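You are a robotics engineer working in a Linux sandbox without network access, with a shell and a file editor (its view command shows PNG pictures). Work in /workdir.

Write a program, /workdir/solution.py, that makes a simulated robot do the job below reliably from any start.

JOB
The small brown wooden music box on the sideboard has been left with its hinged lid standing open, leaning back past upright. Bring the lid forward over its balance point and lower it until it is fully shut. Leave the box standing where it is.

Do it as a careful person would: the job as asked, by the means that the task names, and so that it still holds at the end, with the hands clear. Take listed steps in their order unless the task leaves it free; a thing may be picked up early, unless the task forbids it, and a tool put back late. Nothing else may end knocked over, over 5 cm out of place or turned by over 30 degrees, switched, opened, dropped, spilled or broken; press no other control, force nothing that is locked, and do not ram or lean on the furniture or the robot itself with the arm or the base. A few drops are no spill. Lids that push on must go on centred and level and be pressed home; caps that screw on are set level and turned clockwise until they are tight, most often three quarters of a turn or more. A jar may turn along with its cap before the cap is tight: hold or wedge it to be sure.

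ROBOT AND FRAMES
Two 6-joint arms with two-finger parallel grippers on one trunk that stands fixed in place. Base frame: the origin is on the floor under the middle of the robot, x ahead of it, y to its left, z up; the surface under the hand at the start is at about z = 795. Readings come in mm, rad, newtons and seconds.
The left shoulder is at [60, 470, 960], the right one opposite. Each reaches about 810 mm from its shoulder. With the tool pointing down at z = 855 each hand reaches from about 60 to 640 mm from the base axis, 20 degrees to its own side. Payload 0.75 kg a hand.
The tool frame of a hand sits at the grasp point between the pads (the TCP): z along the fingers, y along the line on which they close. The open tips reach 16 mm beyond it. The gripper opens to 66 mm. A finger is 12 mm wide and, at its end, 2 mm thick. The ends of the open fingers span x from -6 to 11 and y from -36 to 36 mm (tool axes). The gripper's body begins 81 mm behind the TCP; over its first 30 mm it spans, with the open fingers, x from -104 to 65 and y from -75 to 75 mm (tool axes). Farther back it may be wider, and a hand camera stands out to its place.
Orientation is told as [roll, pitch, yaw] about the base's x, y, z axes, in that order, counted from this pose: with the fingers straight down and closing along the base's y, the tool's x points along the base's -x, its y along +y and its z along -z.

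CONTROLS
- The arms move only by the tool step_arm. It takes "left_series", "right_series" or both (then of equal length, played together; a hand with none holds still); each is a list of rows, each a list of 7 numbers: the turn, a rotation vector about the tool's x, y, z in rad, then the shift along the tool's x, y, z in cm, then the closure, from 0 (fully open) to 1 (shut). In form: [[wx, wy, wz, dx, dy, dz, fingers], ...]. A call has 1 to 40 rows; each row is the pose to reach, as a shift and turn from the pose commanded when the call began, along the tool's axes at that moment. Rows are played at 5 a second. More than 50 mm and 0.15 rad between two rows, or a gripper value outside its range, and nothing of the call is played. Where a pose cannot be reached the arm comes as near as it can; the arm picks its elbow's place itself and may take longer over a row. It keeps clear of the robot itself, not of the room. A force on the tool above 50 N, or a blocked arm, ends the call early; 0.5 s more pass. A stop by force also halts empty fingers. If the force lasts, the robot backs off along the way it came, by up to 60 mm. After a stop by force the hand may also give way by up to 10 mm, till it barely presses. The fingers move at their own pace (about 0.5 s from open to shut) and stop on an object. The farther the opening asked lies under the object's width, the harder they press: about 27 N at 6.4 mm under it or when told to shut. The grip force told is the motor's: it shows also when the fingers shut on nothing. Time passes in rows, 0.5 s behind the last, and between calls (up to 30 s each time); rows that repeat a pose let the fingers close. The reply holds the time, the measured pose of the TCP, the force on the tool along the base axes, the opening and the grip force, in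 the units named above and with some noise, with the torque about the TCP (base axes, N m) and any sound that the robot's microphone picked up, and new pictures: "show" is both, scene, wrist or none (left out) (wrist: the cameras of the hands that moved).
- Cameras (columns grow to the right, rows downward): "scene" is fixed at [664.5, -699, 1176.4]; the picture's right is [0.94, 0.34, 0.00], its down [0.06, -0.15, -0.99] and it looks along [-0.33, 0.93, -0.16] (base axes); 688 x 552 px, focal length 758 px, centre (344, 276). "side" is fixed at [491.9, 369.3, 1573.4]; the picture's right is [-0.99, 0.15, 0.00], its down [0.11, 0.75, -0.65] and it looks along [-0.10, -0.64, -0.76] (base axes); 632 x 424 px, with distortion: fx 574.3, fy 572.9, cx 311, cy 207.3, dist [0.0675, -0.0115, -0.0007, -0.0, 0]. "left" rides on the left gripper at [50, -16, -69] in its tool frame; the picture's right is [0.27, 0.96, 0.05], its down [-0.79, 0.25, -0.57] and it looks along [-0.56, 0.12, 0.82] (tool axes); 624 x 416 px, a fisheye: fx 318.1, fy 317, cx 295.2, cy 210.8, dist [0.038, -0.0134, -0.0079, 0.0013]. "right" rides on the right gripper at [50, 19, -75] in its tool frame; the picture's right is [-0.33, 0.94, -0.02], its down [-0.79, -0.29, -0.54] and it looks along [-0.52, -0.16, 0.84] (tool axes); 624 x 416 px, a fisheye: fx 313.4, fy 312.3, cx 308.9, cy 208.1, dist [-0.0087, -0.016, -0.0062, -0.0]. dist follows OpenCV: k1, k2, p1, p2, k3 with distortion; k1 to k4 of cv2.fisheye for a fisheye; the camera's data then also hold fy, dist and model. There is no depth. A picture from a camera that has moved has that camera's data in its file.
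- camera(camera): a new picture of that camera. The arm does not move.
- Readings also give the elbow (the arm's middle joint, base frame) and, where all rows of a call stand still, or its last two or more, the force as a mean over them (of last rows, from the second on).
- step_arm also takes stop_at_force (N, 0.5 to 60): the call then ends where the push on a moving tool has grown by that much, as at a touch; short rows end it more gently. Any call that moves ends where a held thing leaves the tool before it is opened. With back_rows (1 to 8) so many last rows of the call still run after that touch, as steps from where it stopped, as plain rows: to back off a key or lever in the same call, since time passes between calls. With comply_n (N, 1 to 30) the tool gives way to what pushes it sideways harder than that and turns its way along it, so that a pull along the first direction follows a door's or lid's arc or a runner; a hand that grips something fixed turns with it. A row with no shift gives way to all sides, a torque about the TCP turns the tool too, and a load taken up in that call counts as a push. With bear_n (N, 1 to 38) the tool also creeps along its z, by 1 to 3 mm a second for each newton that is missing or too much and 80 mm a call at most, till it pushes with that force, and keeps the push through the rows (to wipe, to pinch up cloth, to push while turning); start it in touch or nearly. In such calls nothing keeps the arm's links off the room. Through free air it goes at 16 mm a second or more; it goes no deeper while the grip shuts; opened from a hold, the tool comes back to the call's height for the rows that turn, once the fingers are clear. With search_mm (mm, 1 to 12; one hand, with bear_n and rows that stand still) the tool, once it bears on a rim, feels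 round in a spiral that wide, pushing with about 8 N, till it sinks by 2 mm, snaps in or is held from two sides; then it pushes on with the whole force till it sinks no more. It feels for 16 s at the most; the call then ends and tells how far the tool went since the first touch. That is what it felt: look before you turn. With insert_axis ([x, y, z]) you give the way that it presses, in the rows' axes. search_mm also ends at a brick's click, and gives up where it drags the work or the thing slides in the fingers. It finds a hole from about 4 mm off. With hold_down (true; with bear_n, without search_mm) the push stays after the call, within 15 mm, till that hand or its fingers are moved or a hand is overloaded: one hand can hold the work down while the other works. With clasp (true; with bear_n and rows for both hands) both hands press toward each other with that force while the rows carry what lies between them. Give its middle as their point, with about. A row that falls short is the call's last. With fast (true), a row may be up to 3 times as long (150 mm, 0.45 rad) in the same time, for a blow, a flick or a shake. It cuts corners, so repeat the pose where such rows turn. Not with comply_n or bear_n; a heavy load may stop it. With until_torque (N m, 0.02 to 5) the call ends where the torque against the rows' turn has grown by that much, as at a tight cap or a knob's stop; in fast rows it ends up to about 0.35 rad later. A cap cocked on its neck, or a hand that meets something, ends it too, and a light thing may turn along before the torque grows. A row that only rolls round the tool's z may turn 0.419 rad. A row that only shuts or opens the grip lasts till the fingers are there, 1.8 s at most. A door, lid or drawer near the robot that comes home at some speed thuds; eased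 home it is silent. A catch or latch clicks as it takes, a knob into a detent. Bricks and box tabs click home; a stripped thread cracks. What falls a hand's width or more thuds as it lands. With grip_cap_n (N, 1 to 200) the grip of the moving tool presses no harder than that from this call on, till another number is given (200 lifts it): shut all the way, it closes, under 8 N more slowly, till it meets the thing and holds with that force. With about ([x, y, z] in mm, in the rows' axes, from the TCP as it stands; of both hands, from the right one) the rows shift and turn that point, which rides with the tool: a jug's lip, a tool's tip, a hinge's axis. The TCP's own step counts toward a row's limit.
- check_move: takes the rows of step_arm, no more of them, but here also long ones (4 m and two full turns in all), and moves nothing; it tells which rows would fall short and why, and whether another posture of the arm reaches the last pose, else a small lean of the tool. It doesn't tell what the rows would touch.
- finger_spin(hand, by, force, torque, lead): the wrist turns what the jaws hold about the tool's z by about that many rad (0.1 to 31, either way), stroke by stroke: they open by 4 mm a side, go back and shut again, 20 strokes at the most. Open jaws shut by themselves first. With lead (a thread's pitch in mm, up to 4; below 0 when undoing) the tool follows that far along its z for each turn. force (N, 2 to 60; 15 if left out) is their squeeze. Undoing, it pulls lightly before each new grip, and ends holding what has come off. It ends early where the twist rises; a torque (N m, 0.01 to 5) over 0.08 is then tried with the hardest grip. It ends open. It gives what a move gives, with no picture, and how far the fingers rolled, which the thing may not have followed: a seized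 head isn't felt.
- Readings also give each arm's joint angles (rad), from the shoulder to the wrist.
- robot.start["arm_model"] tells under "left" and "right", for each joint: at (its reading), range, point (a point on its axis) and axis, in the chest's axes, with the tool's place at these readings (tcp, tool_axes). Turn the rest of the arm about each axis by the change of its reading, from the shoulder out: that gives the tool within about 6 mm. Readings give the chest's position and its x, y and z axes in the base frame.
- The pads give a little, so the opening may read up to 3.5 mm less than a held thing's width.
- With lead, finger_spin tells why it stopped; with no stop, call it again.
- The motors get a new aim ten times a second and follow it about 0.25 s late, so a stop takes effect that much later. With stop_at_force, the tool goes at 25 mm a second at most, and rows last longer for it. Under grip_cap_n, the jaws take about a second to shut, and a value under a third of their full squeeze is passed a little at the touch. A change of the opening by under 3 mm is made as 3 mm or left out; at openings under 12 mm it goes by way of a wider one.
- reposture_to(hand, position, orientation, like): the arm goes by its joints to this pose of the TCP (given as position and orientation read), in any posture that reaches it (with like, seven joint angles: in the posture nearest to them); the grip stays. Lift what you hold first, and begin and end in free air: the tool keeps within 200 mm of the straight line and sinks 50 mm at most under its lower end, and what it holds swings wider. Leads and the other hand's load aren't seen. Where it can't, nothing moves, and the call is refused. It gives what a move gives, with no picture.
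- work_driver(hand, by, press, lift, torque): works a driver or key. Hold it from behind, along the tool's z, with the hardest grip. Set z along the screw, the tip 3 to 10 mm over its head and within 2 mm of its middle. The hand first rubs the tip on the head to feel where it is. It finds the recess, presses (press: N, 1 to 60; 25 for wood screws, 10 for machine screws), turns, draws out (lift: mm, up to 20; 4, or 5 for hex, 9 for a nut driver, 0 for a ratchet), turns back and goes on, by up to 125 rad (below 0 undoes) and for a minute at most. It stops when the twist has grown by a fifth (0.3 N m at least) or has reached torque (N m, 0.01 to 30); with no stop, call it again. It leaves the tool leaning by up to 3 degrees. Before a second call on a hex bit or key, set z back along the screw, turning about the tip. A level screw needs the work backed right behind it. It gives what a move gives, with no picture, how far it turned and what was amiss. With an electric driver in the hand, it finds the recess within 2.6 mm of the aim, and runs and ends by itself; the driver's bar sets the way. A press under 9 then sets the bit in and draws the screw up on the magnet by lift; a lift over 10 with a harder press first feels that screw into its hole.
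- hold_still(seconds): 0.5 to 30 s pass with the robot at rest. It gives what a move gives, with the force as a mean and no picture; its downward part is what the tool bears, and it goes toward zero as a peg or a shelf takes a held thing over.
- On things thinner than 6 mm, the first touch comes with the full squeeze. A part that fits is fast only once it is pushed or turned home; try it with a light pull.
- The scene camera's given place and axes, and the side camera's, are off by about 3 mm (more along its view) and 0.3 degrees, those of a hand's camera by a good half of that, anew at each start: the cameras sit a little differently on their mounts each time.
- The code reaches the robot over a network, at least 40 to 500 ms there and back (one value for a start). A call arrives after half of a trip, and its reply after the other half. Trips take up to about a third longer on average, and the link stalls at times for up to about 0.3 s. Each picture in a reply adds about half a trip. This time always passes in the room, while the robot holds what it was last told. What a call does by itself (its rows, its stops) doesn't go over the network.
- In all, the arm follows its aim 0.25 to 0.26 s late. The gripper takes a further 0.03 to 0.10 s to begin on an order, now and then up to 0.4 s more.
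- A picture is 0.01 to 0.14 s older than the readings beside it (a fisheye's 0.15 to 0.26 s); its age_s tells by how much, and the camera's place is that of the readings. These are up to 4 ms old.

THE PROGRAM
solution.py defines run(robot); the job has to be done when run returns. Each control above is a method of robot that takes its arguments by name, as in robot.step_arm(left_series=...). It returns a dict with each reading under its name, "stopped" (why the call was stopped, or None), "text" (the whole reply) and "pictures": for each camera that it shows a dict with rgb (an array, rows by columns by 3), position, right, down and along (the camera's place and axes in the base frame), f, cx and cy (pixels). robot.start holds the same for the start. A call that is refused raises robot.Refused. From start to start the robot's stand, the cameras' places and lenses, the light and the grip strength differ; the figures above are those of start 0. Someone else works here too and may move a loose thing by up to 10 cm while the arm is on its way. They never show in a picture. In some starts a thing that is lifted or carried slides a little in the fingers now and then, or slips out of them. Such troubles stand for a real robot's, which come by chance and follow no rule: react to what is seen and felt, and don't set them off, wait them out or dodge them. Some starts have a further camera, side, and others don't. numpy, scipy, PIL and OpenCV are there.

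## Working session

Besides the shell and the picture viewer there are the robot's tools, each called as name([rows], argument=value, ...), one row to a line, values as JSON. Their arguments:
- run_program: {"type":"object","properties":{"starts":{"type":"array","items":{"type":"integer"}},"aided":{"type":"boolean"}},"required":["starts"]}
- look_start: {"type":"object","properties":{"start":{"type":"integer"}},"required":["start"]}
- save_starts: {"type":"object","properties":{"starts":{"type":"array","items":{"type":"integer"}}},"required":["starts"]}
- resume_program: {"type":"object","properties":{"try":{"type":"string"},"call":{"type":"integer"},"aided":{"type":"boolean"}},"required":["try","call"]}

Start 0 reads:
t: 0.0
left_position: [276.5, 88.4, 1061.3]
left_orientation: [0.012, 0.007, 0.0]
left_ft_force: [-0.5, 0.1, 0.8]
left_wrist_torque: [0.0, -0.01, 0.0]
left_finger_gap: 66.1
left_finger_force: 0.1
left_joint angles: [1.054, 0.291, 0.0, 1.178, 0.0, 1.688, 1.054]
left_elbow: [131.0, 346.0, 1230.1]
right_position: [357.2, -218.6, 1062.1]
right_orientation: [-0.009, 0.009, 0.0]
right_ft_force: [0.2, -0.1, 0.2]
right_wrist_torque: [-0.04, 0.06, -0.01]
right_finger_gap: 66.1
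right_finger_force: 0.1
right_joint angles: [0.703, 0.108, 0.0, 1.429, -0.002, 1.616, 0.702]
right_elbow: [130.0, -410.9, 1252.0]
chest position: [-0.2, 0.1, 960.2]
chest axes: [[1.0, 0.0, 0.0], [0.0, 1.0, 0.0], [0.0, 0.0, 1.0]]
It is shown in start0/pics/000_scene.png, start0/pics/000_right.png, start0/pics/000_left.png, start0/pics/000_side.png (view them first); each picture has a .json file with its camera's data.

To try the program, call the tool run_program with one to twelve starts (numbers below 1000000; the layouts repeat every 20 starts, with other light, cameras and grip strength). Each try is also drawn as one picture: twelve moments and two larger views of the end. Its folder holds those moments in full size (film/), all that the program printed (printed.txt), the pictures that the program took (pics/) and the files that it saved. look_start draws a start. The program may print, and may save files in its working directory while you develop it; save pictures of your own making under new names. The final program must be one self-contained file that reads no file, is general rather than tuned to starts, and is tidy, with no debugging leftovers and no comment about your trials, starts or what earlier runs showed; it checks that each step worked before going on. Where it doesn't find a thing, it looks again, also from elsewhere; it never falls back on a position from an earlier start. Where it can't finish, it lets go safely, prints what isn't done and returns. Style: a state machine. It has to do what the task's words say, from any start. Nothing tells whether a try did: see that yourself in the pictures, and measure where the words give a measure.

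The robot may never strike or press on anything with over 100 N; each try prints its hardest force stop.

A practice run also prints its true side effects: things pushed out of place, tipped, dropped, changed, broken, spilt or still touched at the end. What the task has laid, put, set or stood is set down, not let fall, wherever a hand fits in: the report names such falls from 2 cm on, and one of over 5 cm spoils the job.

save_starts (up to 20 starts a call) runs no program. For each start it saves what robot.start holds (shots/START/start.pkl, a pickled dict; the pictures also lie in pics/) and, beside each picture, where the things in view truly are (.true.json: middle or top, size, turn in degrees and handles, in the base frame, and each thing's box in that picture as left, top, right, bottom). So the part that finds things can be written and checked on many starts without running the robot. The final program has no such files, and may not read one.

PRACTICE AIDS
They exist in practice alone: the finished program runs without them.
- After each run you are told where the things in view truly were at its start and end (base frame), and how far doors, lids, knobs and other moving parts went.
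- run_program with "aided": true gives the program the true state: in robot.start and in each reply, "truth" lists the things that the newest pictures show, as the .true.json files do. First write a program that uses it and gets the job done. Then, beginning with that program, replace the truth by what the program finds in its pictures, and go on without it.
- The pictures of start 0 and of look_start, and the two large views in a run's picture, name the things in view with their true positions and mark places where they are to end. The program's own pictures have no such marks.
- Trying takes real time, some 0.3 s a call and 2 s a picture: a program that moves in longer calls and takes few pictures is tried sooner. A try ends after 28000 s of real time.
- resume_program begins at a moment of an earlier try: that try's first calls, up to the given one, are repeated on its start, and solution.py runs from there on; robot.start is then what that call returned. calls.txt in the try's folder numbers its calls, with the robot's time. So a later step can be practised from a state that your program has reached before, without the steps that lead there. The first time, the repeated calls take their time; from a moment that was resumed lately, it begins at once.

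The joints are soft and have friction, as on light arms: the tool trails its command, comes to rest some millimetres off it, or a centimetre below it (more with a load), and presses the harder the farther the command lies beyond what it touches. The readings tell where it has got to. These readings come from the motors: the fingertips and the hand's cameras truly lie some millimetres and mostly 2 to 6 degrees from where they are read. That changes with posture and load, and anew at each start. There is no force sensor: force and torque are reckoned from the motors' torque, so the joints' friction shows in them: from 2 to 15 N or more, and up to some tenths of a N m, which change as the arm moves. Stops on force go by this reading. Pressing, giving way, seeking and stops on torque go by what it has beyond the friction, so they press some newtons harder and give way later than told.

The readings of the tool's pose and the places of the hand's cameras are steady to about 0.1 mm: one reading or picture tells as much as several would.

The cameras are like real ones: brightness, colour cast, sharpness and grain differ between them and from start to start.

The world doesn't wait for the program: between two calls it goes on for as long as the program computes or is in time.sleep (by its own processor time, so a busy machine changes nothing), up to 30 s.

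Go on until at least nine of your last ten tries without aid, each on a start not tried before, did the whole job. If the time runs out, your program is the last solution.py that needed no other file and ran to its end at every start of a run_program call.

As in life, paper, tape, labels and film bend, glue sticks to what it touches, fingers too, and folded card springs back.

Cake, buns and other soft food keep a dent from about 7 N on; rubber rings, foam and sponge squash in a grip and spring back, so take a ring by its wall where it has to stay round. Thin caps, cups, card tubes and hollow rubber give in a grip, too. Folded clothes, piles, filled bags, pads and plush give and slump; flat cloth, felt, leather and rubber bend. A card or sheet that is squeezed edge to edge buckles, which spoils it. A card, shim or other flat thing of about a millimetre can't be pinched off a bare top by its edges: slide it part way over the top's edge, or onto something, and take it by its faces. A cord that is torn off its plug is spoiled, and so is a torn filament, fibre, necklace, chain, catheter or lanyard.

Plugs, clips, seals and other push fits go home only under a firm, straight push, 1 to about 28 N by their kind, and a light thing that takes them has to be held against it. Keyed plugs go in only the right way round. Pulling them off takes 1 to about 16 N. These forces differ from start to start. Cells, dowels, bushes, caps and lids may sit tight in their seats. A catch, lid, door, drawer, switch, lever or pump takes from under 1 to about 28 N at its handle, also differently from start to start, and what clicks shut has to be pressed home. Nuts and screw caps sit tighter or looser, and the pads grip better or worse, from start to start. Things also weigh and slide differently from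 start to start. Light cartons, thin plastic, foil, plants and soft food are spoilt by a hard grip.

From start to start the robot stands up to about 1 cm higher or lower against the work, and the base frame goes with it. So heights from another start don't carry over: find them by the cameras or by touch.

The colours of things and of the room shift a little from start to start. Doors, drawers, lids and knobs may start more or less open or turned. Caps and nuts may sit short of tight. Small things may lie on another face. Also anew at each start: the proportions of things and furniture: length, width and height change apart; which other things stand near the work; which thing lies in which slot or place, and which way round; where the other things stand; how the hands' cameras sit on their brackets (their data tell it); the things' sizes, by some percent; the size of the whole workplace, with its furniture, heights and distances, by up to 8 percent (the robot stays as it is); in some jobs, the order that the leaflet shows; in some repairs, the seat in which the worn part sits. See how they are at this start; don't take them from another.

View /workdir/start0/pics/000_scene.png

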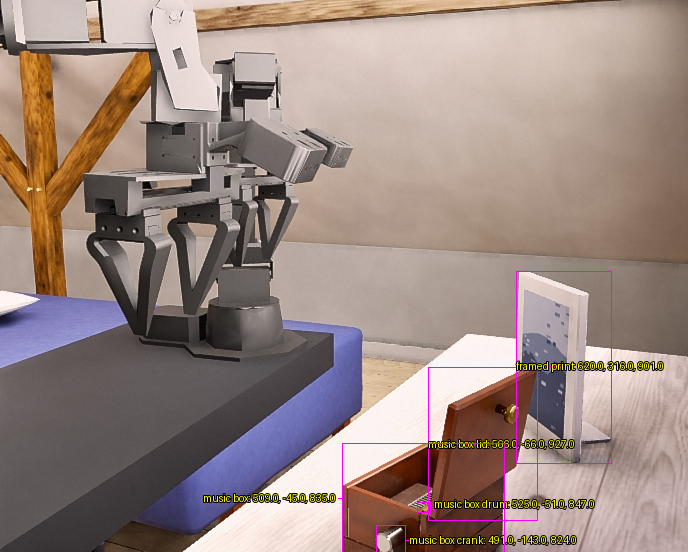

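View /workdir/start0/pics/000_right.png

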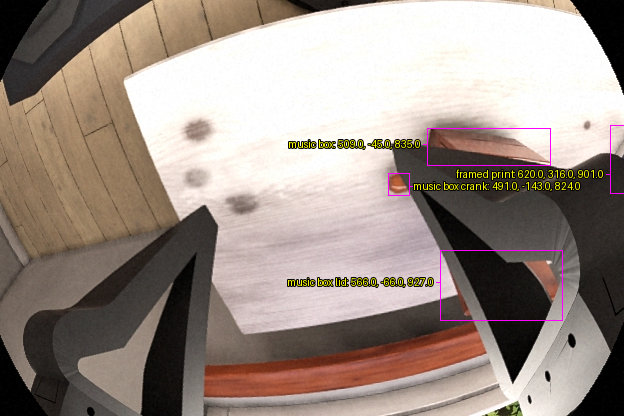

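View /workdir/start0/pics/000_left.png

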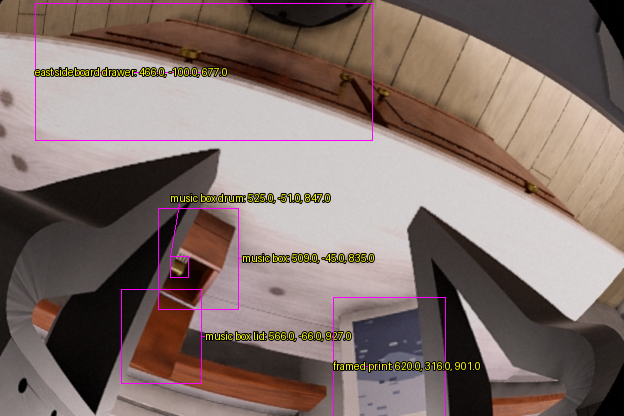

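View /workdir/start0/pics/000_side.png

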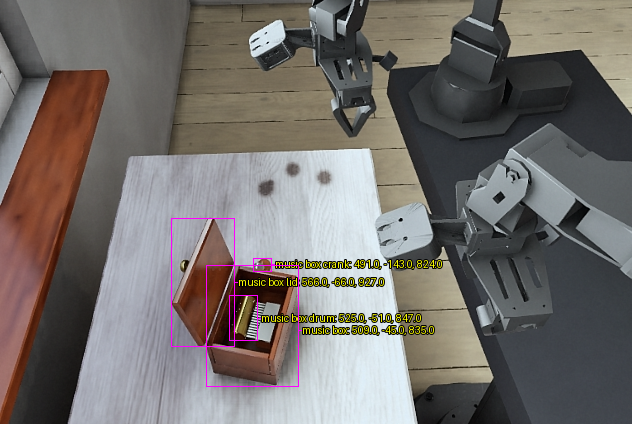

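```bash
cd /workdir; ls -laR . | head -50; for f in start0/pics/*.json; do echo $f; cat $f; echo; done; nproc; python3 -c "import cv2,scipy,numpy;print(cv2.__version__,scipy.__version__,numpy.__version__)"
```

```text
.:
total 16
drwxr-xr-x  4 agent agent 4096 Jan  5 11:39 .
drwxr-xr-x 22 root  root  4096 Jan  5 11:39 ..
drwxr-xr-x  2 agent agent 4096 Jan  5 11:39 pics
drwxr-xr-x  3 agent agent 4096 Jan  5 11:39 start0

./pics:
total 8
drwxr-xr-x 2 agent agent 4096 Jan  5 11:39 .
drwxr-xr-x 4 agent agent 4096 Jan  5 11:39 ..

./start0:
total 12
drwxr-xr-x 3 agent agent 4096 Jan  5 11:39 .
drwxr-xr-x 4 agent agent 4096 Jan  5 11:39 ..
drwxr-xr-x 2 agent agent 4096 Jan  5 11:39 pics

./start0/pics:
total 1588
drwxr-xr-x 2 agent agent   4096 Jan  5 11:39 .
drwxr-xr-x 3 agent agent   4096 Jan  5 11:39 ..
-rw-r--r-- 1 agent agent    270 Jan  1  1970 000_left.json
-rw-r--r-- 1 agent agent 352766 Jan  1  1970 000_left.png
-rw-r--r-- 1 agent agent    273 Jan  1  1970 000_right.json
-rw-r--r-- 1 agent agent 384771 Jan  1  1970 000_right.png
-rw-r--r-- 1 agent agent    193 Jan  1  1970 000_scene.json
-rw-r--r-- 1 agent agent 494998 Jan  1  1970 000_scene.png
-rw-r--r-- 1 agent agent    273 Jan  1  1970 000_side.json
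-rw-r--r-- 1 agent agent 363863 Jan  1  1970 000_side.png
start0/pics/000_left.json
{"position": [227.0, 71.1, 1130.2], "right": [-0.2742, 0.9611, -0.0349], "down": [0.79, 0.2458, 0.5617], "along": [0.5484, 0.1265, -0.8266], "f": 318.1, "cx": 295.2, "cy": 210.8, "fy": 317.0, "dist": [0.038, -0.0134, -0.0079, 0.0013], "model": "fisheye", "age_s": 0.233}
start0/pics/000_right.json
{"position": [307.8, -199.0, 1138.5], "right": [0.3262, 0.9452, 0.0115], "down": [0.7943, -0.2806, 0.5389], "along": [0.5127, -0.1667, -0.8422], "f": 313.4, "cx": 308.9, "cy": 208.1, "fy": 312.3, "dist": [-0.0087, -0.016, -0.0062, -0.0], "model": "fisheye", "age_s": 0.183}
start0/pics/000_scene.json
{"position": [664.5, -699.0, 1176.4], "right": [0.942, 0.3356, 0.0], "down": [0.0551, -0.1547, -0.9864], "along": [-0.331, 0.9292, -0.1642], "f": 758.3, "cx": 344.0, "cy": 276.0, "age_s": 0.03}
start0/pics/000_side.json
{"position": [491.9, 369.3, 1573.4], "right": [-0.9887, 0.1501, 0.0], "down": [0.1143, 0.7528, -0.6483], "along": [-0.0973, -0.6409, -0.7614], "f": 574.3, "cx": 311.0, "cy": 207.3, "fy": 572.9, "dist": [0.0675, -0.0115, -0.0007, -0.0, 0], "model": "radial", "age_s": 0.053}
2
4.12.0 1.16.1 2.3.5
```

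save_starts(starts=[0,1,2,3,4,5,6,7,8,9,10,11,12,13,14,15,16,17,18,19])

```text
shots/0: start.pkl, pics/000_scene.true.json, pics/000_right.true.json, pics/000_left.true.json, pics/000_side.true.json
shots/1: start.pkl, pics/000_scene.true.json, pics/000_right.true.json, pics/000_left.true.json, pics/000_side.true.json
shots/2: start.pkl, pics/000_scene.true.json, pics/000_right.true.json, pics/000_left.true.json, pics/000_side.true.json
shots/3: start.pkl, pics/000_scene.true.json, pics/000_right.true.json, pics/000_left.true.json, pics/000_side.true.json
shots/4: start.pkl, pics/000_scene.true.json, pics/000_right.true.json, pics/000_left.true.json, pics/000_side.true.json
shots/5: start.pkl, pics/000_scene.true.json, pics/000_right.true.json, pics/000_left.true.json, pics/000_side.true.json
shots/6: start.pkl, pics/000_scene.true.json, pics/000_right.true.json, pics/000_left.true.json, pics/000_side.true.json
shots/7: start.pkl, pics/000_scene.true.json, pics/000_right.true.json, pics/000_left.true.json, pics/000_side.true.json
shots/8: start.pkl, pics/000_scene.true.json, pics/000_right.true.json, pics/000_left.true.json, pics/000_side.true.json
shots/9: start.pkl, pics/000_scene.true.json, pics/000_right.true.json, pics/000_left.true.json, pics/000_side.true.json
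shots/10: start.pkl, pics/000_scene.true.json, pics/000_right.true.json, pics/000_left.true.json, pics/000_side.true.json
shots/11: start.pkl, pics/000_scene.true.json, pics/000_right.true.json, pics/000_left.true.json, pics/000_side.true.json
shots/12: start.pkl, pics/000_scene.true.json, pics/000_right.true.json, pics/000_left.true.json, pics/000_side.true.json
shots/13: start.pkl, pics/000_scene.true.json, pics/000_right.true.json, pics/000_left.true.json, pics/000_side.true.json
shots/14: start.pkl, pics/000_scene.true.json, pics/000_right.true.json, pics/000_left.true.json, pics/000_side.true.json
shots/15: start.pkl, pics/000_scene.true.json, pics/000_right.true.json, pics/000_left.true.json, pics/000_side.true.json
shots/16: start.pkl, pics/000_scene.true.json, pics/000_right.true.json, pics/000_left.true.json, pics/000_side.true.json
shots/17: start.pkl, pics/000_scene.true.json, pics/000_right.true.json, pics/000_left.true.json, pics/000_side.true.json
shots/18: start.pkl, pics/000_scene.true.json, pics/000_right.true.json, pics/000_left.true.json, pics/000_side.true.json
shots/19: start.pkl, pics/000_scene.true.json, pics/000_right.true.json, pics/000_left.true.json, pics/000_side.true.json
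```

```bash
cd /workdir; ls -R shots/0 shots/1; cat shots/0/pics/000_side.true.json; echo; cat shots/0/pics/000_scene.true.json; echo; python3 -c "
import pickle
s=pickle.load(open('shots/0/start.pkl','rb'))
for k,v in s.items():
    if k=='pictures':
        for c,p in v.items(): print(c,{a:(b if a!='rgb' else b.shape) for a,b in p.items()})
    else: print(k,repr(v))
"
```

```text
shots/0:
pics
start.pkl

shots/0/pics:
000_left.json
000_left.png
000_left.true.json
000_right.json
000_right.png
000_right.true.json
000_scene.json
000_scene.png
000_scene.true.json
000_side.json
000_side.png
000_side.true.json

shots/1:
pics
start.pkl

shots/1/pics:
000_left.json
000_left.png
000_left.true.json
000_right.json
000_right.png
000_right.true.json
000_scene.json
000_scene.png
000_scene.true.json
000_side.json
000_side.png
000_side.true.json
{"time_s": 0.0, "things": [{"name": "music box lid", "centre": [566.0, -66.0, 927.0], "handles": [[589.0, -75.0, 955.0], [588.0, -74.0, 955.0]], "moves": "turns", "axis": [0.35, 0.94, 0.0], "pivot": [553.0, -61.0, 877.0], "now": 100.0, "shut_open": [0.0, 100.0], "box": [171, 218, 234, 346]}, {"name": "music box crank", "centre": [491.0, -143.0, 824.0], "handles": [[489.0, -146.0, 822.0]], "moves": "turns", "axis": [0.35, 0.94, 0.0], "pivot": [502.0, -114.0, 851.0], "now": 0.0, "shut_open": [0.0, 360.0], "box": [253, 258, 271, 271]}, {"name": "music box drum", "centre": [525.0, -51.0, 847.0], "moves": "turns", "axis": [-0.35, -0.94, 0.0], "pivot": [525.0, -51.0, 847.0], "now": 0.0, "shut_open": [0.0, 360.0], "box": [229, 295, 257, 340]}, {"name": "music box", "centre": [509.0, -45.0, 835.0], "size": [133.0, 92.0, 81.0], "yaw": -111.0, "tilt": 0, "foot_top_z": [795.0, 876.0], "box": [206, 265, 298, 386]}, {"name": "framed print", "centre": [620.0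, 316.0, 901.0], "size": [169.0, 85.0, 212.0], "yaw": -59.0, "tilt": 0, "foot_top_z": [795.0, 1007.0]}, {"name": "east sideboard drawer", "centre": [466.0, -100.0, 677.0], "handles": [[289.0, -82.0, 699.0]], "moves": "slides", "axis": [-0.99, 0.1, 0.0], "now": 0.0, "shut_open": [0.0, 297.0]}]}
{"time_s": 0.0, "things": [{"name": "music box lid", "centre": [566.0, -66.0, 927.0], "handles": [[589.0, -75.0, 955.0], [588.0, -74.0, 955.0]], "moves": "turns", "axis": [0.35, 0.94, 0.0], "pivot": [553.0, -61.0, 877.0], "now": 100.0, "shut_open": [0.0, 100.0], "box": [428, 367, 537, 520]}, {"name": "music box crank", "centre": [491.0, -143.0, 824.0], "handles": [[489.0, -146.0, 822.0]], "moves": "turns", "axis": [0.35, 0.94, 0.0], "pivot": [502.0, -114.0, 851.0], "now": 0.0, "shut_open": [0.0, 360.0], "box": [376, 525, 405, 552]}, {"name": "music box drum", "centre": [525.0, -51.0, 847.0], "moves": "turns", "axis": [-0.35, -0.94, 0.0], "pivot": [525.0, -51.0, 847.0], "now": 0.0, "shut_open": [0.0, 360.0], "box": [417, 502, 430, 512]}, {"name": "music box", "centre": [509.0, -45.0, 835.0], "size": [133.0, 92.0, 81.0], "yaw": -111.0, "tilt": 0, "foot_top_z": [795.0, 876.0], "box": [342, 443, 504, 552]}, {"name": "framed print", "centre": [620.0, 316.0, 901.0], "size": [169.0, 85.0, 212.0], "yaw": -59.0, "tilt": 0, "foot_top_z": [795.0, 1007.0], "box": [516, 271, 611, 463]}, {"name": "east sideboard drawer", "centre": [466.0, -100.0, 677.0], "handles": [[289.0, -82.0, 699.0]], "moves": "slides", "axis": [-0.99, 0.1, 0.0], "now": 0.0, "shut_open": [0.0, 297.0]}]}
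stopped None
text 't: 0.0\nleft_position: [276.5, 88.4, 1061.3]\nleft_orientation: [0.012, 0.007, 0.0]\nleft_ft_force: [-0.5, 0.1, 0.8]\nleft_wrist_torque: [0.0, -0.01, 0.0]\nleft_finger_gap: 66.1\nleft_finger_force: 0.1\nleft_joint angles: [1.054, 0.291, 0.0, 1.178, 0.0, 1.688, 1.054]\nleft_elbow: [131.0, 346.0, 1230.1]\nright_position: [357.2, -218.6, 1062.1]\nright_orientation: [-0.009, 0.009, 0.0]\nright_ft_force: [0.2, -0.1, 0.2]\nright_wrist_torque: [-0.04, 0.06, -0.01]\nright_finger_gap: 66.1\nright_finger_force: 0.1\nright_joint angles: [0.703, 0.108, 0.0, 1.429, -0.002, 1.616, 0.702]\nright_elbow: [130.0, -410.9, 1252.0]\nchest position: [-0.2, 0.1, 960.2]\nchest axes: [[1.0, 0.0, 0.0], [0.0, 1.0, 0.0], [0.0, 0.0, 1.0]]'
t 0.0
left_position [276.5, 88.4, 1061.3]
left_orientation [0.012, 0.007, 0.0]
left_ft_force [-0.5, 0.1, 0.8]
left_wrist_torque [0.0, -0.01, 0.0]
left_finger_gap 66.1
left_finger_force 0.1
left_joint angles [1.054, 0.291, 0.0, 1.178, 0.0, 1.688, 1.054]
left_elbow [131.0, 346.0, 1230.1]
right_position [357.2, -218.6, 1062.1]
right_orientation [-0.009, 0.009, 0.0]
right_ft_force [0.2, -0.1, 0.2]
right_wrist_torque [-0.04, 0.06, -0.01]
right_finger_gap 66.1
right_finger_force 0.1
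right_joint angles [0.703, 0.108, 0.0, 1.429, -0.002, 1.616, 0.702]
right_elbow [130.0, -410.9, 1252.0]
chest position [-0.2, 0.1, 960.2]
chest axes [[1.0, 0.0, 0.0], [0.0, 1.0, 0.0], [0.0, 0.0, 1.0]]
scene {'position': array([ 664.5, -699. , 1176.4]), 'right': array([0.942 , 0.3356, 0.    ]), 'down': array([ 0.0551, -0.1547, -0.9864]), 'along': array([-0.331 ,  0.9292, -0.1642]), 'f': 758.3, 'cx': 344.0, 'cy': 276.0, 'age_s': 0.03, 'rgb': (552, 688, 3)}
right {'position': array([ 307.8, -199. , 1138.5]), 'right': array([0.3262, 0.9452, 0.0115]), 'down': array([ 0.7943, -0.2806,  0.5389]), 'along': array([ 0.5127, -0.1667, -0.8422]), 'f': 313.4, 'cx': 308.9, 'cy': 208.1, 'fy': 312.3, 'dist': array([-0.0087, -0.016 , -0.0062, -0.    ]), 'model': 'fisheye', 'age_s': 0.183, 'rgb': (416, 624, 3)}
left {'position': array([ 227. ,   71.1, 1130.2]), 'right': array([-0.2742,  0.9611, -0.0349]), 'down': array([0.79  , 0.2458, 0.5617]), 'along': array([ 0.5484,  0.1265, -0.8266]), 'f': 318.1, 'cx': 295.2, 'cy': 210.8, 'fy': 317.0, 'dist': array([ 0.038 , -0.0134, -0.0079,  0.0013]), 'model': 'fisheye', 'age_s': 0.233, 'rgb': (416, 624, 3)}
side {'position': array([ 491.9,  369.3, 1573.4]), 'right': array([-0.9887,  0.1501,  0.    ]), 'down': array([ 0.1143,  0.7528, -0.6483]), 'along': array([-0.0973, -0.6409, -0.7614]), 'f': 574.3, 'cx': 311.0, 'cy': 207.3, 'fy': 572.9, 'dist': array([ 0.0675, -0.0115, -0.0007, -0.    ,  0.    ]), 'model': 'radial', 'age_s': 0.053, 'rgb': (424, 632, 3)}
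arm_model {'left': {'at': [1.0547, 0.2906, 0.0, 1.17792, 0.00035, 1.68686, 1.05348], 'range': [[-3.05433, 3.05433], [-1.81514, 1.22173], [0.0, 0.0], [0.03491, 3.10669], [-3.05433, 3.05433], [-1.8326, 2.19911], [-3.05433, 3.05433]], 'point': [[60.0, 470.0, -48.1], [60.0, 470.0, 0.0], [60.0, 470.0, 0.0], [130.6, 345.6, 270.3], [228.8, 172.6, 290.8], [277.9, 86.0, 301.0], [277.1, 87.3, 196.2]], 'axis': [[0.0, 0.0, -1.0], [0.8697, 0.4935, 0.0], [0.0, 0.0, 0.0], [0.8697, 0.4935, 0.0], [-0.4909, 0.8652, -0.1021], [0.8697, 0.4935, -0.0003], [0.0071, -0.0119, 0.9999]], 'slides': [False, False, False, False, False, False, False], 'tcp': [276.5, 88.4, 101.3], 'tool_axes': [[-1.0, 0.0004, 0.0063], [0.0005, 0.9999, 0.0119], [-0.0063, 0.0119, -0.9999]]}, 'right': {'at': [0.70319, 0.10908, 0.0, 1.42873, -0.00087, 1.61617, 0.7025], 'range': [[-3.05433, 3.05433], [-1.81514, 1.22173], [0.0, 0.0], [0.03491, 3.10669], [-3.05433, 3.05433], [-1.8326, 2.19911], [-3.05433, 3.05433]], 'point': [[60.0, -470.0, -48.0], [60.0, -470.0, 0.0], [60.0, -470.0, 0.0], [130.1, -410.6, 291.7], [282.5, -281.4, 298.4], [358.8, -216.7, 301.7], [357.9, -217.6, 196.9]], 'axis': [[0.0, 0.0, 1.0], [-0.6466, 0.7628, 0.0], [0.0, 0.0, 0.0], [-0.6466, 0.7628, 0.0], [0.7624, 0.6462, 0.0331], [-0.6466, 0.7628, -0.0009], [-0.0087, -0.0086, -0.9999]], 'slides': [False, False, False, False, False, False, False], 'tcp': [357.1, -218.5, 101.9], 'tool_axes': [[-1.0, 0.0002, 0.0079], [0.0001, 1.0, -0.0086], [-0.0079, -0.0086, -0.9999]]}}
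```

```bash
cd /workdir; cat > summ.py <<'E'
import pickle,json,glob,sys,numpy as np
from PIL import Image
S=[int(a) for a in sys.argv[1:]] or range(20)
for i in S:
    s=pickle.load(open(f'shots/{i}/start.pkl','rb'))
    th={}
    for f in glob.glob(f'shots/{i}/pics/*.true.json'):
        for t in json.load(open(f))['things']: th[t['name']]=t
    b=th['music box'];l=th['music box lid']
    print(i,list(s['pictures']),'box',b['centre'],b['size'],b['yaw'],b['foot_top_z'],'lid',l['pivot'],l['axis'],l['now'],l['shut_open'],l['handles'][0],'crank',th.get('music box crank',{}).get('centre'))
    print('     L',s['left_position'],'R',s['right_position'],'scene',s['pictures']['scene']['position'],s['pictures']['scene']['f'],'side',s['pictures'].get('side',{}).get('position'))
    print('     ',[(n,t['centre'],t.get('size')) for n,t in th.items() if 'music' not in n and 'sideboard' not in n])
for c in ['scene','side','left','right']:
    W,H=400,300
    M=Image.new('RGB',(W*5,H*4))
    for k,i in enumerate(S):
        s=pickle.load(open(f'shots/{i}/start.pkl','rb'))
        if c in s['pictures']:
            M.paste(Image.fromarray(s['pictures'][c]['rgb']).resize((W,H)),(W*(k%5),H*(k//5)))
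    M.save(f'/tmp/m_{c}.png')
E
python3 summ.py
```

```text
0 ['scene', 'right', 'left', 'side'] box [509.0, -45.0, 835.0] [133.0, 92.0, 81.0] -111.0 [795.0, 876.0] lid [553.0, -61.0, 877.0] [0.35, 0.94, 0.0] 100.0 [0.0, 100.0] [589.0, -75.0, 955.0] crank [491.0, -143.0, 824.0]
     L [276.5, 88.4, 1061.3] R [357.2, -218.6, 1062.1] scene [ 664.5 -699.  1176.4] 758.3 side [ 491.9  369.3 1573.4]
      [('framed print', [620.0, 316.0, 901.0], [169.0, 85.0, 212.0])]
1 ['scene', 'right', 'left', 'side'] box [485.0, 60.0, 762.0] [125.0, 86.0, 74.0] -110.0 [725.0, 799.0] lid [527.0, 45.0, 800.0] [0.34, 0.94, 0.0] 100.0 [0.0, 100.0] [560.0, 33.0, 872.0] crank [469.0, -32.0, 751.0]
     L [355.2, 221.7, 1043.4] R [269.8, -106.7, 1074.4] scene [ 533.9  674.5 1230.3] 758.3 side [ 688.6 -317.6 1455.5]
      [('framed print', [523.0, 405.0, 821.0], [154.0, 77.0, 192.0])]
2 ['scene', 'right', 'left', 'side'] box [451.0, 3.0, 850.0] [141.0, 97.0, 80.0] -148.0 [810.0, 891.0] lid [477.0, -39.0, 892.0] [0.85, 0.52, 0.0] 100.0 [0.0, 100.0] [497.0, -72.0, 974.0] crank [372.0, -67.0, 838.0]
     L [316.1, 161.2, 1080.0] R [319.6, -726.6, 1066.9] scene [-181.2  436.2 1269.4] 758.3 side [ 541.2  574.6 1951. ]
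      [('framed print', [581.0, 358.0, 917.0], [170.0, 85.0, 213.0]), ('juice bottle', [671.0, 139.0, 941.0], [74.0, 74.0, 262.0])]
3 ['scene', 'right', 'left', 'side'] box [518.0, -20.0, 853.0] [137.0, 95.0, 79.0] -145.0 [814.0, 893.0] lid [546.0, -60.0, 894.0] [0.82, 0.57, 0.0] 92.9 [0.0, 100.0] [562.0, -82.0, 978.0] crank [446.0, -92.0, 842.0]
     L [278.8, 80.5, 1079.3] R [269.5, -107.0, 1078.9] scene [ 855.3  444.3 1292.6] 758.3 side [ 598.9 -383.3 1617. ]
      []
4 ['scene', 'right', 'left', 'side'] box [447.0, -19.0, 763.0] [121.0, 84.0, 74.0] -118.0 [726.0, 800.0] lid [485.0, -39.0, 801.0] [0.47, 0.88, 0.0] 93.0 [0.0, 100.0] [508.0, -52.0, 875.0] crank [419.0, -105.0, 753.0]
     L [339.1, 102.5, 1041.2] R [316.9, -157.9, 1030.5] scene [ 715.9 -524.3 1247.8] 758.3 side [ 253.6  550.9 1317.5]
      [('framed print', [538.0, 297.0, 822.0], [153.0, 76.0, 191.0]), ('lid', [614.0, -309.0, 821.0], [59.0, 58.0, 13.0]), ('blueberry jam jar', [614.0, -309.0, 775.0], [69.0, 69.0, 98.0])]
5 ['scene', 'right', 'left', 'side'] box [467.0, 26.0, 755.0] [119.0, 83.0, 71.0] -52.0 [720.0, 791.0] lid [500.0, 52.0, 792.0] [-0.62, 0.78, 0.0] 100.0 [0.0, 100.0] [527.0, 73.0, 861.0] crank [534.0, -33.0, 745.0]
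     L [380.5, 174.0, 991.3] R [325.8, -139.2, 1022.5] scene [ -36.  -492.8 1176.5] 758.3 side [ 763.  -290.2 1420.1]
      [('framed print', [510.0, 349.0, 814.0], [151.0, 76.0, 189.0]), ('preserve jar lid', [646.0, -262.0, 806.0], [66.0, 64.0, 13.0]), ('preserve jar', [646.0, -262.0, 765.0], [68.0, 68.0, 90.0])]
6 ['scene', 'right', 'left', 'side'] box [497.0, 1.0, 819.0] [136.0, 94.0, 75.0] -131.0 [782.0, 856.0] lid [533.0, -31.0, 857.0] [0.66, 0.75, 0.0] 100.0 [0.0, 100.0] [561.0, -55.0, 937.0] crank [444.0, -86.0, 807.0]
     L [275.7, 90.9, 1096.1] R [365.3, -203.8, 1042.2] scene [ 249.2  562.4 1270. ] 758.3 side [ 701.2 -533.6 1404.4]
      [('preserve jar lid', [674.0, 162.0, 896.0], [71.0, 70.0, 14.0]), ('preserve jar', [655.0, -158.0, 841.0], [74.0, 74.0, 118.0])]
7 ['scene', 'right', 'left', 'side'] box [445.0, -35.0, 749.0] [122.0, 84.0, 70.0] -107.0 [714.0, 784.0] lid [486.0, -48.0, 785.0] [0.29, 0.96, 0.0] 100.0 [0.0, 100.0] [518.0, -58.0, 856.0] crank [433.0, -126.0, 739.0]
     L [333.4, 120.3, 1000.6] R [403.0, -236.7, 1021.2] scene [-146.6 -490.4 1150.8] 758.3 side [ 351.6  525.9 1312.2]
      [('framed print', [527.0, 290.0, 810.0], [153.0, 76.0, 191.0])]
8 ['scene', 'right', 'left', 'side'] box [499.0, 47.0, 814.0] [133.0, 92.0, 80.0] -43.0 [774.0, 854.0] lid [531.0, 81.0, 855.0] [-0.73, 0.68, 0.0] 100.0 [0.0, 100.0] [557.0, 109.0, 932.0] crank [582.0, -8.0, 802.0]
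     L [291.2, 202.2, 1101.7] R [280.1, -76.4, 1069.3] scene [ 749.6  586.1 1292.7] 758.3 side [ 724.4 -410.6 1362. ]
      [('framed print', [550.0, 439.0, 877.0], [166.0, 83.0, 207.0]), ('preserve jar lid', [665.0, -153.0, 889.0], [72.0, 71.0, 14.0])]
9 ['scene', 'right', 'left', 'side'] box [475.0, -35.0, 829.0] [132.0, 91.0, 78.0] -115.0 [790.0, 868.0] lid [517.0, -55.0, 869.0] [0.42, 0.91, 0.0] 92.9 [0.0, 100.0] [542.0, -67.0, 950.0] crank [450.0, -131.0, 818.0]
     L [276.7, 88.1, 1052.3] R [381.8, -255.5, 1052.8] scene [ 541.3  566.4 1150. ] 758.3 side [ 764.2 -428.1 1492.1]
      [('washing-up liquid', [650.0, -244.0, 907.0], [81.0, 52.0, 234.0]), ('framed print', [557.0, 325.0, 894.0], [167.0, 83.0, 208.0]), ('juice bottle', [665.0, 88.0, 918.0], [73.0, 73.0, 257.0])]
10 ['scene', 'right', 'left', 'side'] box [441.0, 15.0, 820.0] [135.0, 93.0, 80.0] -98.0 [780.0, 860.0] lid [488.0, 8.0, 861.0] [0.15, 0.99, 0.0] 100.0 [0.0, 100.0] [525.0, 2.0, 939.0] crank [443.0, -86.0, 808.0]
     L [335.0, 114.9, 1045.5] R [322.6, -146.7, 1045.2] scene [ 263.6  625.7 1281.6] 758.3 side [ 739.3 -212.7 1567.6]
      [('framed print', [562.0, 357.0, 883.0], [165.0, 83.0, 207.0]), ('preserve jar lid', [654.0, 219.0, 874.0], [72.0, 70.0, 14.0]), ('preserve jar', [654.0, 219.0, 829.0], [74.0, 74.0, 98.0])]
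11 ['scene', 'right', 'left', 'side'] box [490.0, 12.0, 849.0] [134.0, 93.0, 80.0] -58.0 [809.0, 889.0] lid [531.0, 37.0, 890.0] [-0.52, 0.85, 0.0] 92.5 [0.0, 100.0] [554.0, 51.0, 973.0] crank [557.0, -63.0, 838.0]
     L [314.8, 163.0, 1075.1] R [261.1, -127.0, 1075.7] scene [ 756.4  521.9 1343.2] 758.3 side [ 634.7 -527.8 1405.4]
      [('preserve jar lid', [640.0, 218.0, 907.0], [74.0, 72.0, 14.0]), ('framed print', [602.0, 374.0, 916.0], [170.0, 85.0, 213.0]), ('preserve jar', [640.0, 218.0, 860.0], [77.0, 77.0, 101.0]), ('dye jar lid', [644.0, -199.0, 927.0], [54.0, 53.0, 18.0]), ('dye jar', [644.0, -199.0, 871.0], [72.0, 72.0, 123.0])]
12 ['scene', 'right', 'left', 'side'] box [455.0, -4.0, 774.0] [125.0, 86.0, 70.0] -94.0 [739.0, 809.0] lid [499.0, -7.0, 810.0] [0.06, 1.0, 0.0] 93.4 [0.0, 100.0] [524.0, -8.0, 887.0] crank [466.0, -97.0, 763.0]
     L [317.4, 157.5, 1044.9] R [329.7, -127.9, 988.6] scene [ 326.2  680.2 1111.7] 758.3 side [ 778.1 -359.5 1374.2]
      [('framed print', [552.0, 339.0, 836.0], [155.0, 77.0, 194.0]), ('preserve jar lid', [643.0, 195.0, 847.0], [67.0, 66.0, 13.0]), ('preserve jar', [643.0, 195.0, 795.0], [70.0, 70.0, 111.0])]
13 ['scene', 'right', 'left', 'side'] box [463.0, -29.0, 834.0] [140.0, 97.0, 82.0] -94.0 [793.0, 874.0] lid [513.0, -32.0, 875.0] [0.06, 1.0, 0.0] 100.0 [0.0, 100.0] [552.0, -35.0, 957.0] crank [475.0, -133.0, 821.0]
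     L [275.5, 93.2, 1062.5] R [306.3, -178.8, 1064.0] scene [ 828.2 -525.9 1234.6] 758.3 side [ 857.1   98.4 1519.2]
      [('framed print', [546.0, 356.0, 899.0], [169.0, 85.0, 212.0])]
14 ['scene', 'right', 'left', 'side'] box [495.0, 77.0, 827.0] [138.0, 95.0, 78.0] -109.0 [788.0, 866.0] lid [542.0, 62.0, 867.0] [0.33, 0.95, 0.0] 100.0 [0.0, 100.0] [577.0, 49.0, 948.0] crank [479.0, -25.0, 815.0]
     L [292.9, 200.2, 1139.5] R [279.6, -76.9, 1092.0] scene [ 800.5 -482.4 1157.8] 758.3 side [ 842.1   83.9 1569. ]
      [('framed print', [580.0, 425.0, 893.0], [169.0, 84.0, 211.0])]
15 ['scene', 'right', 'left', 'side'] box [449.0, -40.0, 765.0] [125.0, 86.0, 75.0] -64.0 [727.0, 802.0] lid [488.0, -21.0, 803.0] [-0.44, 0.9, 0.0] 100.0 [0.0, 100.0] [520.0, -5.0, 876.0] crank [504.0, -115.0, 754.0]
     L [323.7, 144.9, 1050.0] R [315.5, -161.0, 1036.2] scene [ 602.2 -617.2 1134.1] 758.3 side [ 764.2  245.9 1448.3]
      [('framed print', [525.0, 299.0, 825.0], [156.0, 78.0, 195.0]), ('dye jar lid', [602.0, -354.0, 835.0], [50.0, 49.0, 16.0]), ('dye jar', [602.0, -354.0, 784.0], [66.0, 66.0, 113.0])]
16 ['scene', 'right', 'left', 'side'] box [497.0, 134.0, 860.0] [141.0, 98.0, 78.0] -42.0 [821.0, 900.0] lid [530.0, 171.0, 901.0] [-0.74, 0.67, 0.0] 100.0 [0.0, 100.0] [556.0, 199.0, 983.0] crank [586.0, 78.0, 848.0]
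     L [347.3, 233.6, 1089.5] R [289.7, -18.0, 1087.0] scene [ 531.6  764.2 1259.6] 758.3 side [ 662.6 -208.9 1625.3]
      [('lid', [642.0, 348.0, 987.0], [71.0, 70.0, 28.0]), ('framed print', [545.0, 516.0, 929.0], [173.0, 86.0, 216.0]), ('coffee jar', [642.0, 348.0, 909.0], [86.0, 86.0, 176.0])]
17 ['scene', 'right', 'left', 'side'] box [525.0, -28.0, 851.0] [142.0, 98.0, 81.0] -110.0 [810.0, 891.0] lid [572.0, -45.0, 892.0] [0.34, 0.94, 0.0] 93.2 [0.0, 100.0] [600.0, -55.0, 979.0] crank [507.0, -133.0, 838.0]
     L [274.9, 95.4, 1116.1] R [311.1, -169.4, 1082.4] scene [ 732.5 -597.5 1349.8] 758.3 side [ 575.2  433.4 1547.8]
      [('book', [642.0, -292.0, 906.0], [35.0, 130.0, 191.0]), ('preserve jar lid', [706.0, -121.0, 907.0], [74.0, 72.0, 14.0]), ('framed print', [619.0, 347.0, 917.0], [170.0, 85.0, 213.0])]
18 ['scene', 'right', 'left', 'side'] box [476.0, 123.0, 840.0] [138.0, 96.0, 80.0] -36.0 [800.0, 880.0] lid [505.0, 162.0, 881.0] [-0.81, 0.59, 0.0] 92.2 [0.0, 100.0] [521.0, 184.0, 966.0] crank [569.0, 77.0, 828.0]
     L [354.0, 320.9, 1068.9] R [286.9, -47.0, 1093.2] scene [-164.   465.8 1326.4] 758.3 side [ 461.6  534.4 1605.6]
      [('framed print', [546.0, 487.0, 905.0], [168.0, 84.0, 209.0]), ('yarn cone', [618.0, 318.0, 881.0], [98.0, 98.0, 162.0]), ('preserve jar lid', [692.0, 9.0, 917.0], [73.0, 71.0, 14.0])]
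19 ['scene', 'right', 'left', 'side'] box [452.0, -29.0, 745.0] [120.0, 83.0, 70.0] -123.0 [710.0, 780.0] lid [487.0, -53.0, 781.0] [0.55, 0.83, 0.0] 100.0 [0.0, 100.0] [515.0, -71.0, 851.0] crank [416.0, -112.0, 734.0]
     L [345.6, 79.4, 1036.9] R [396.5, -259.6, 1056.1] scene [ 508.4 -685.7 1223.3] 758.3 side [-172.5 -501.4 1743. ]
      [('preserve jar lid', [588.0, -324.0, 795.0], [65.0, 63.0, 13.0]), ('framed print', [539.0, 278.0, 803.0], [149.0, 75.0, 186.0]), ('preserve jar', [588.0, -324.0, 754.0], [67.0, 67.0, 89.0])]
```

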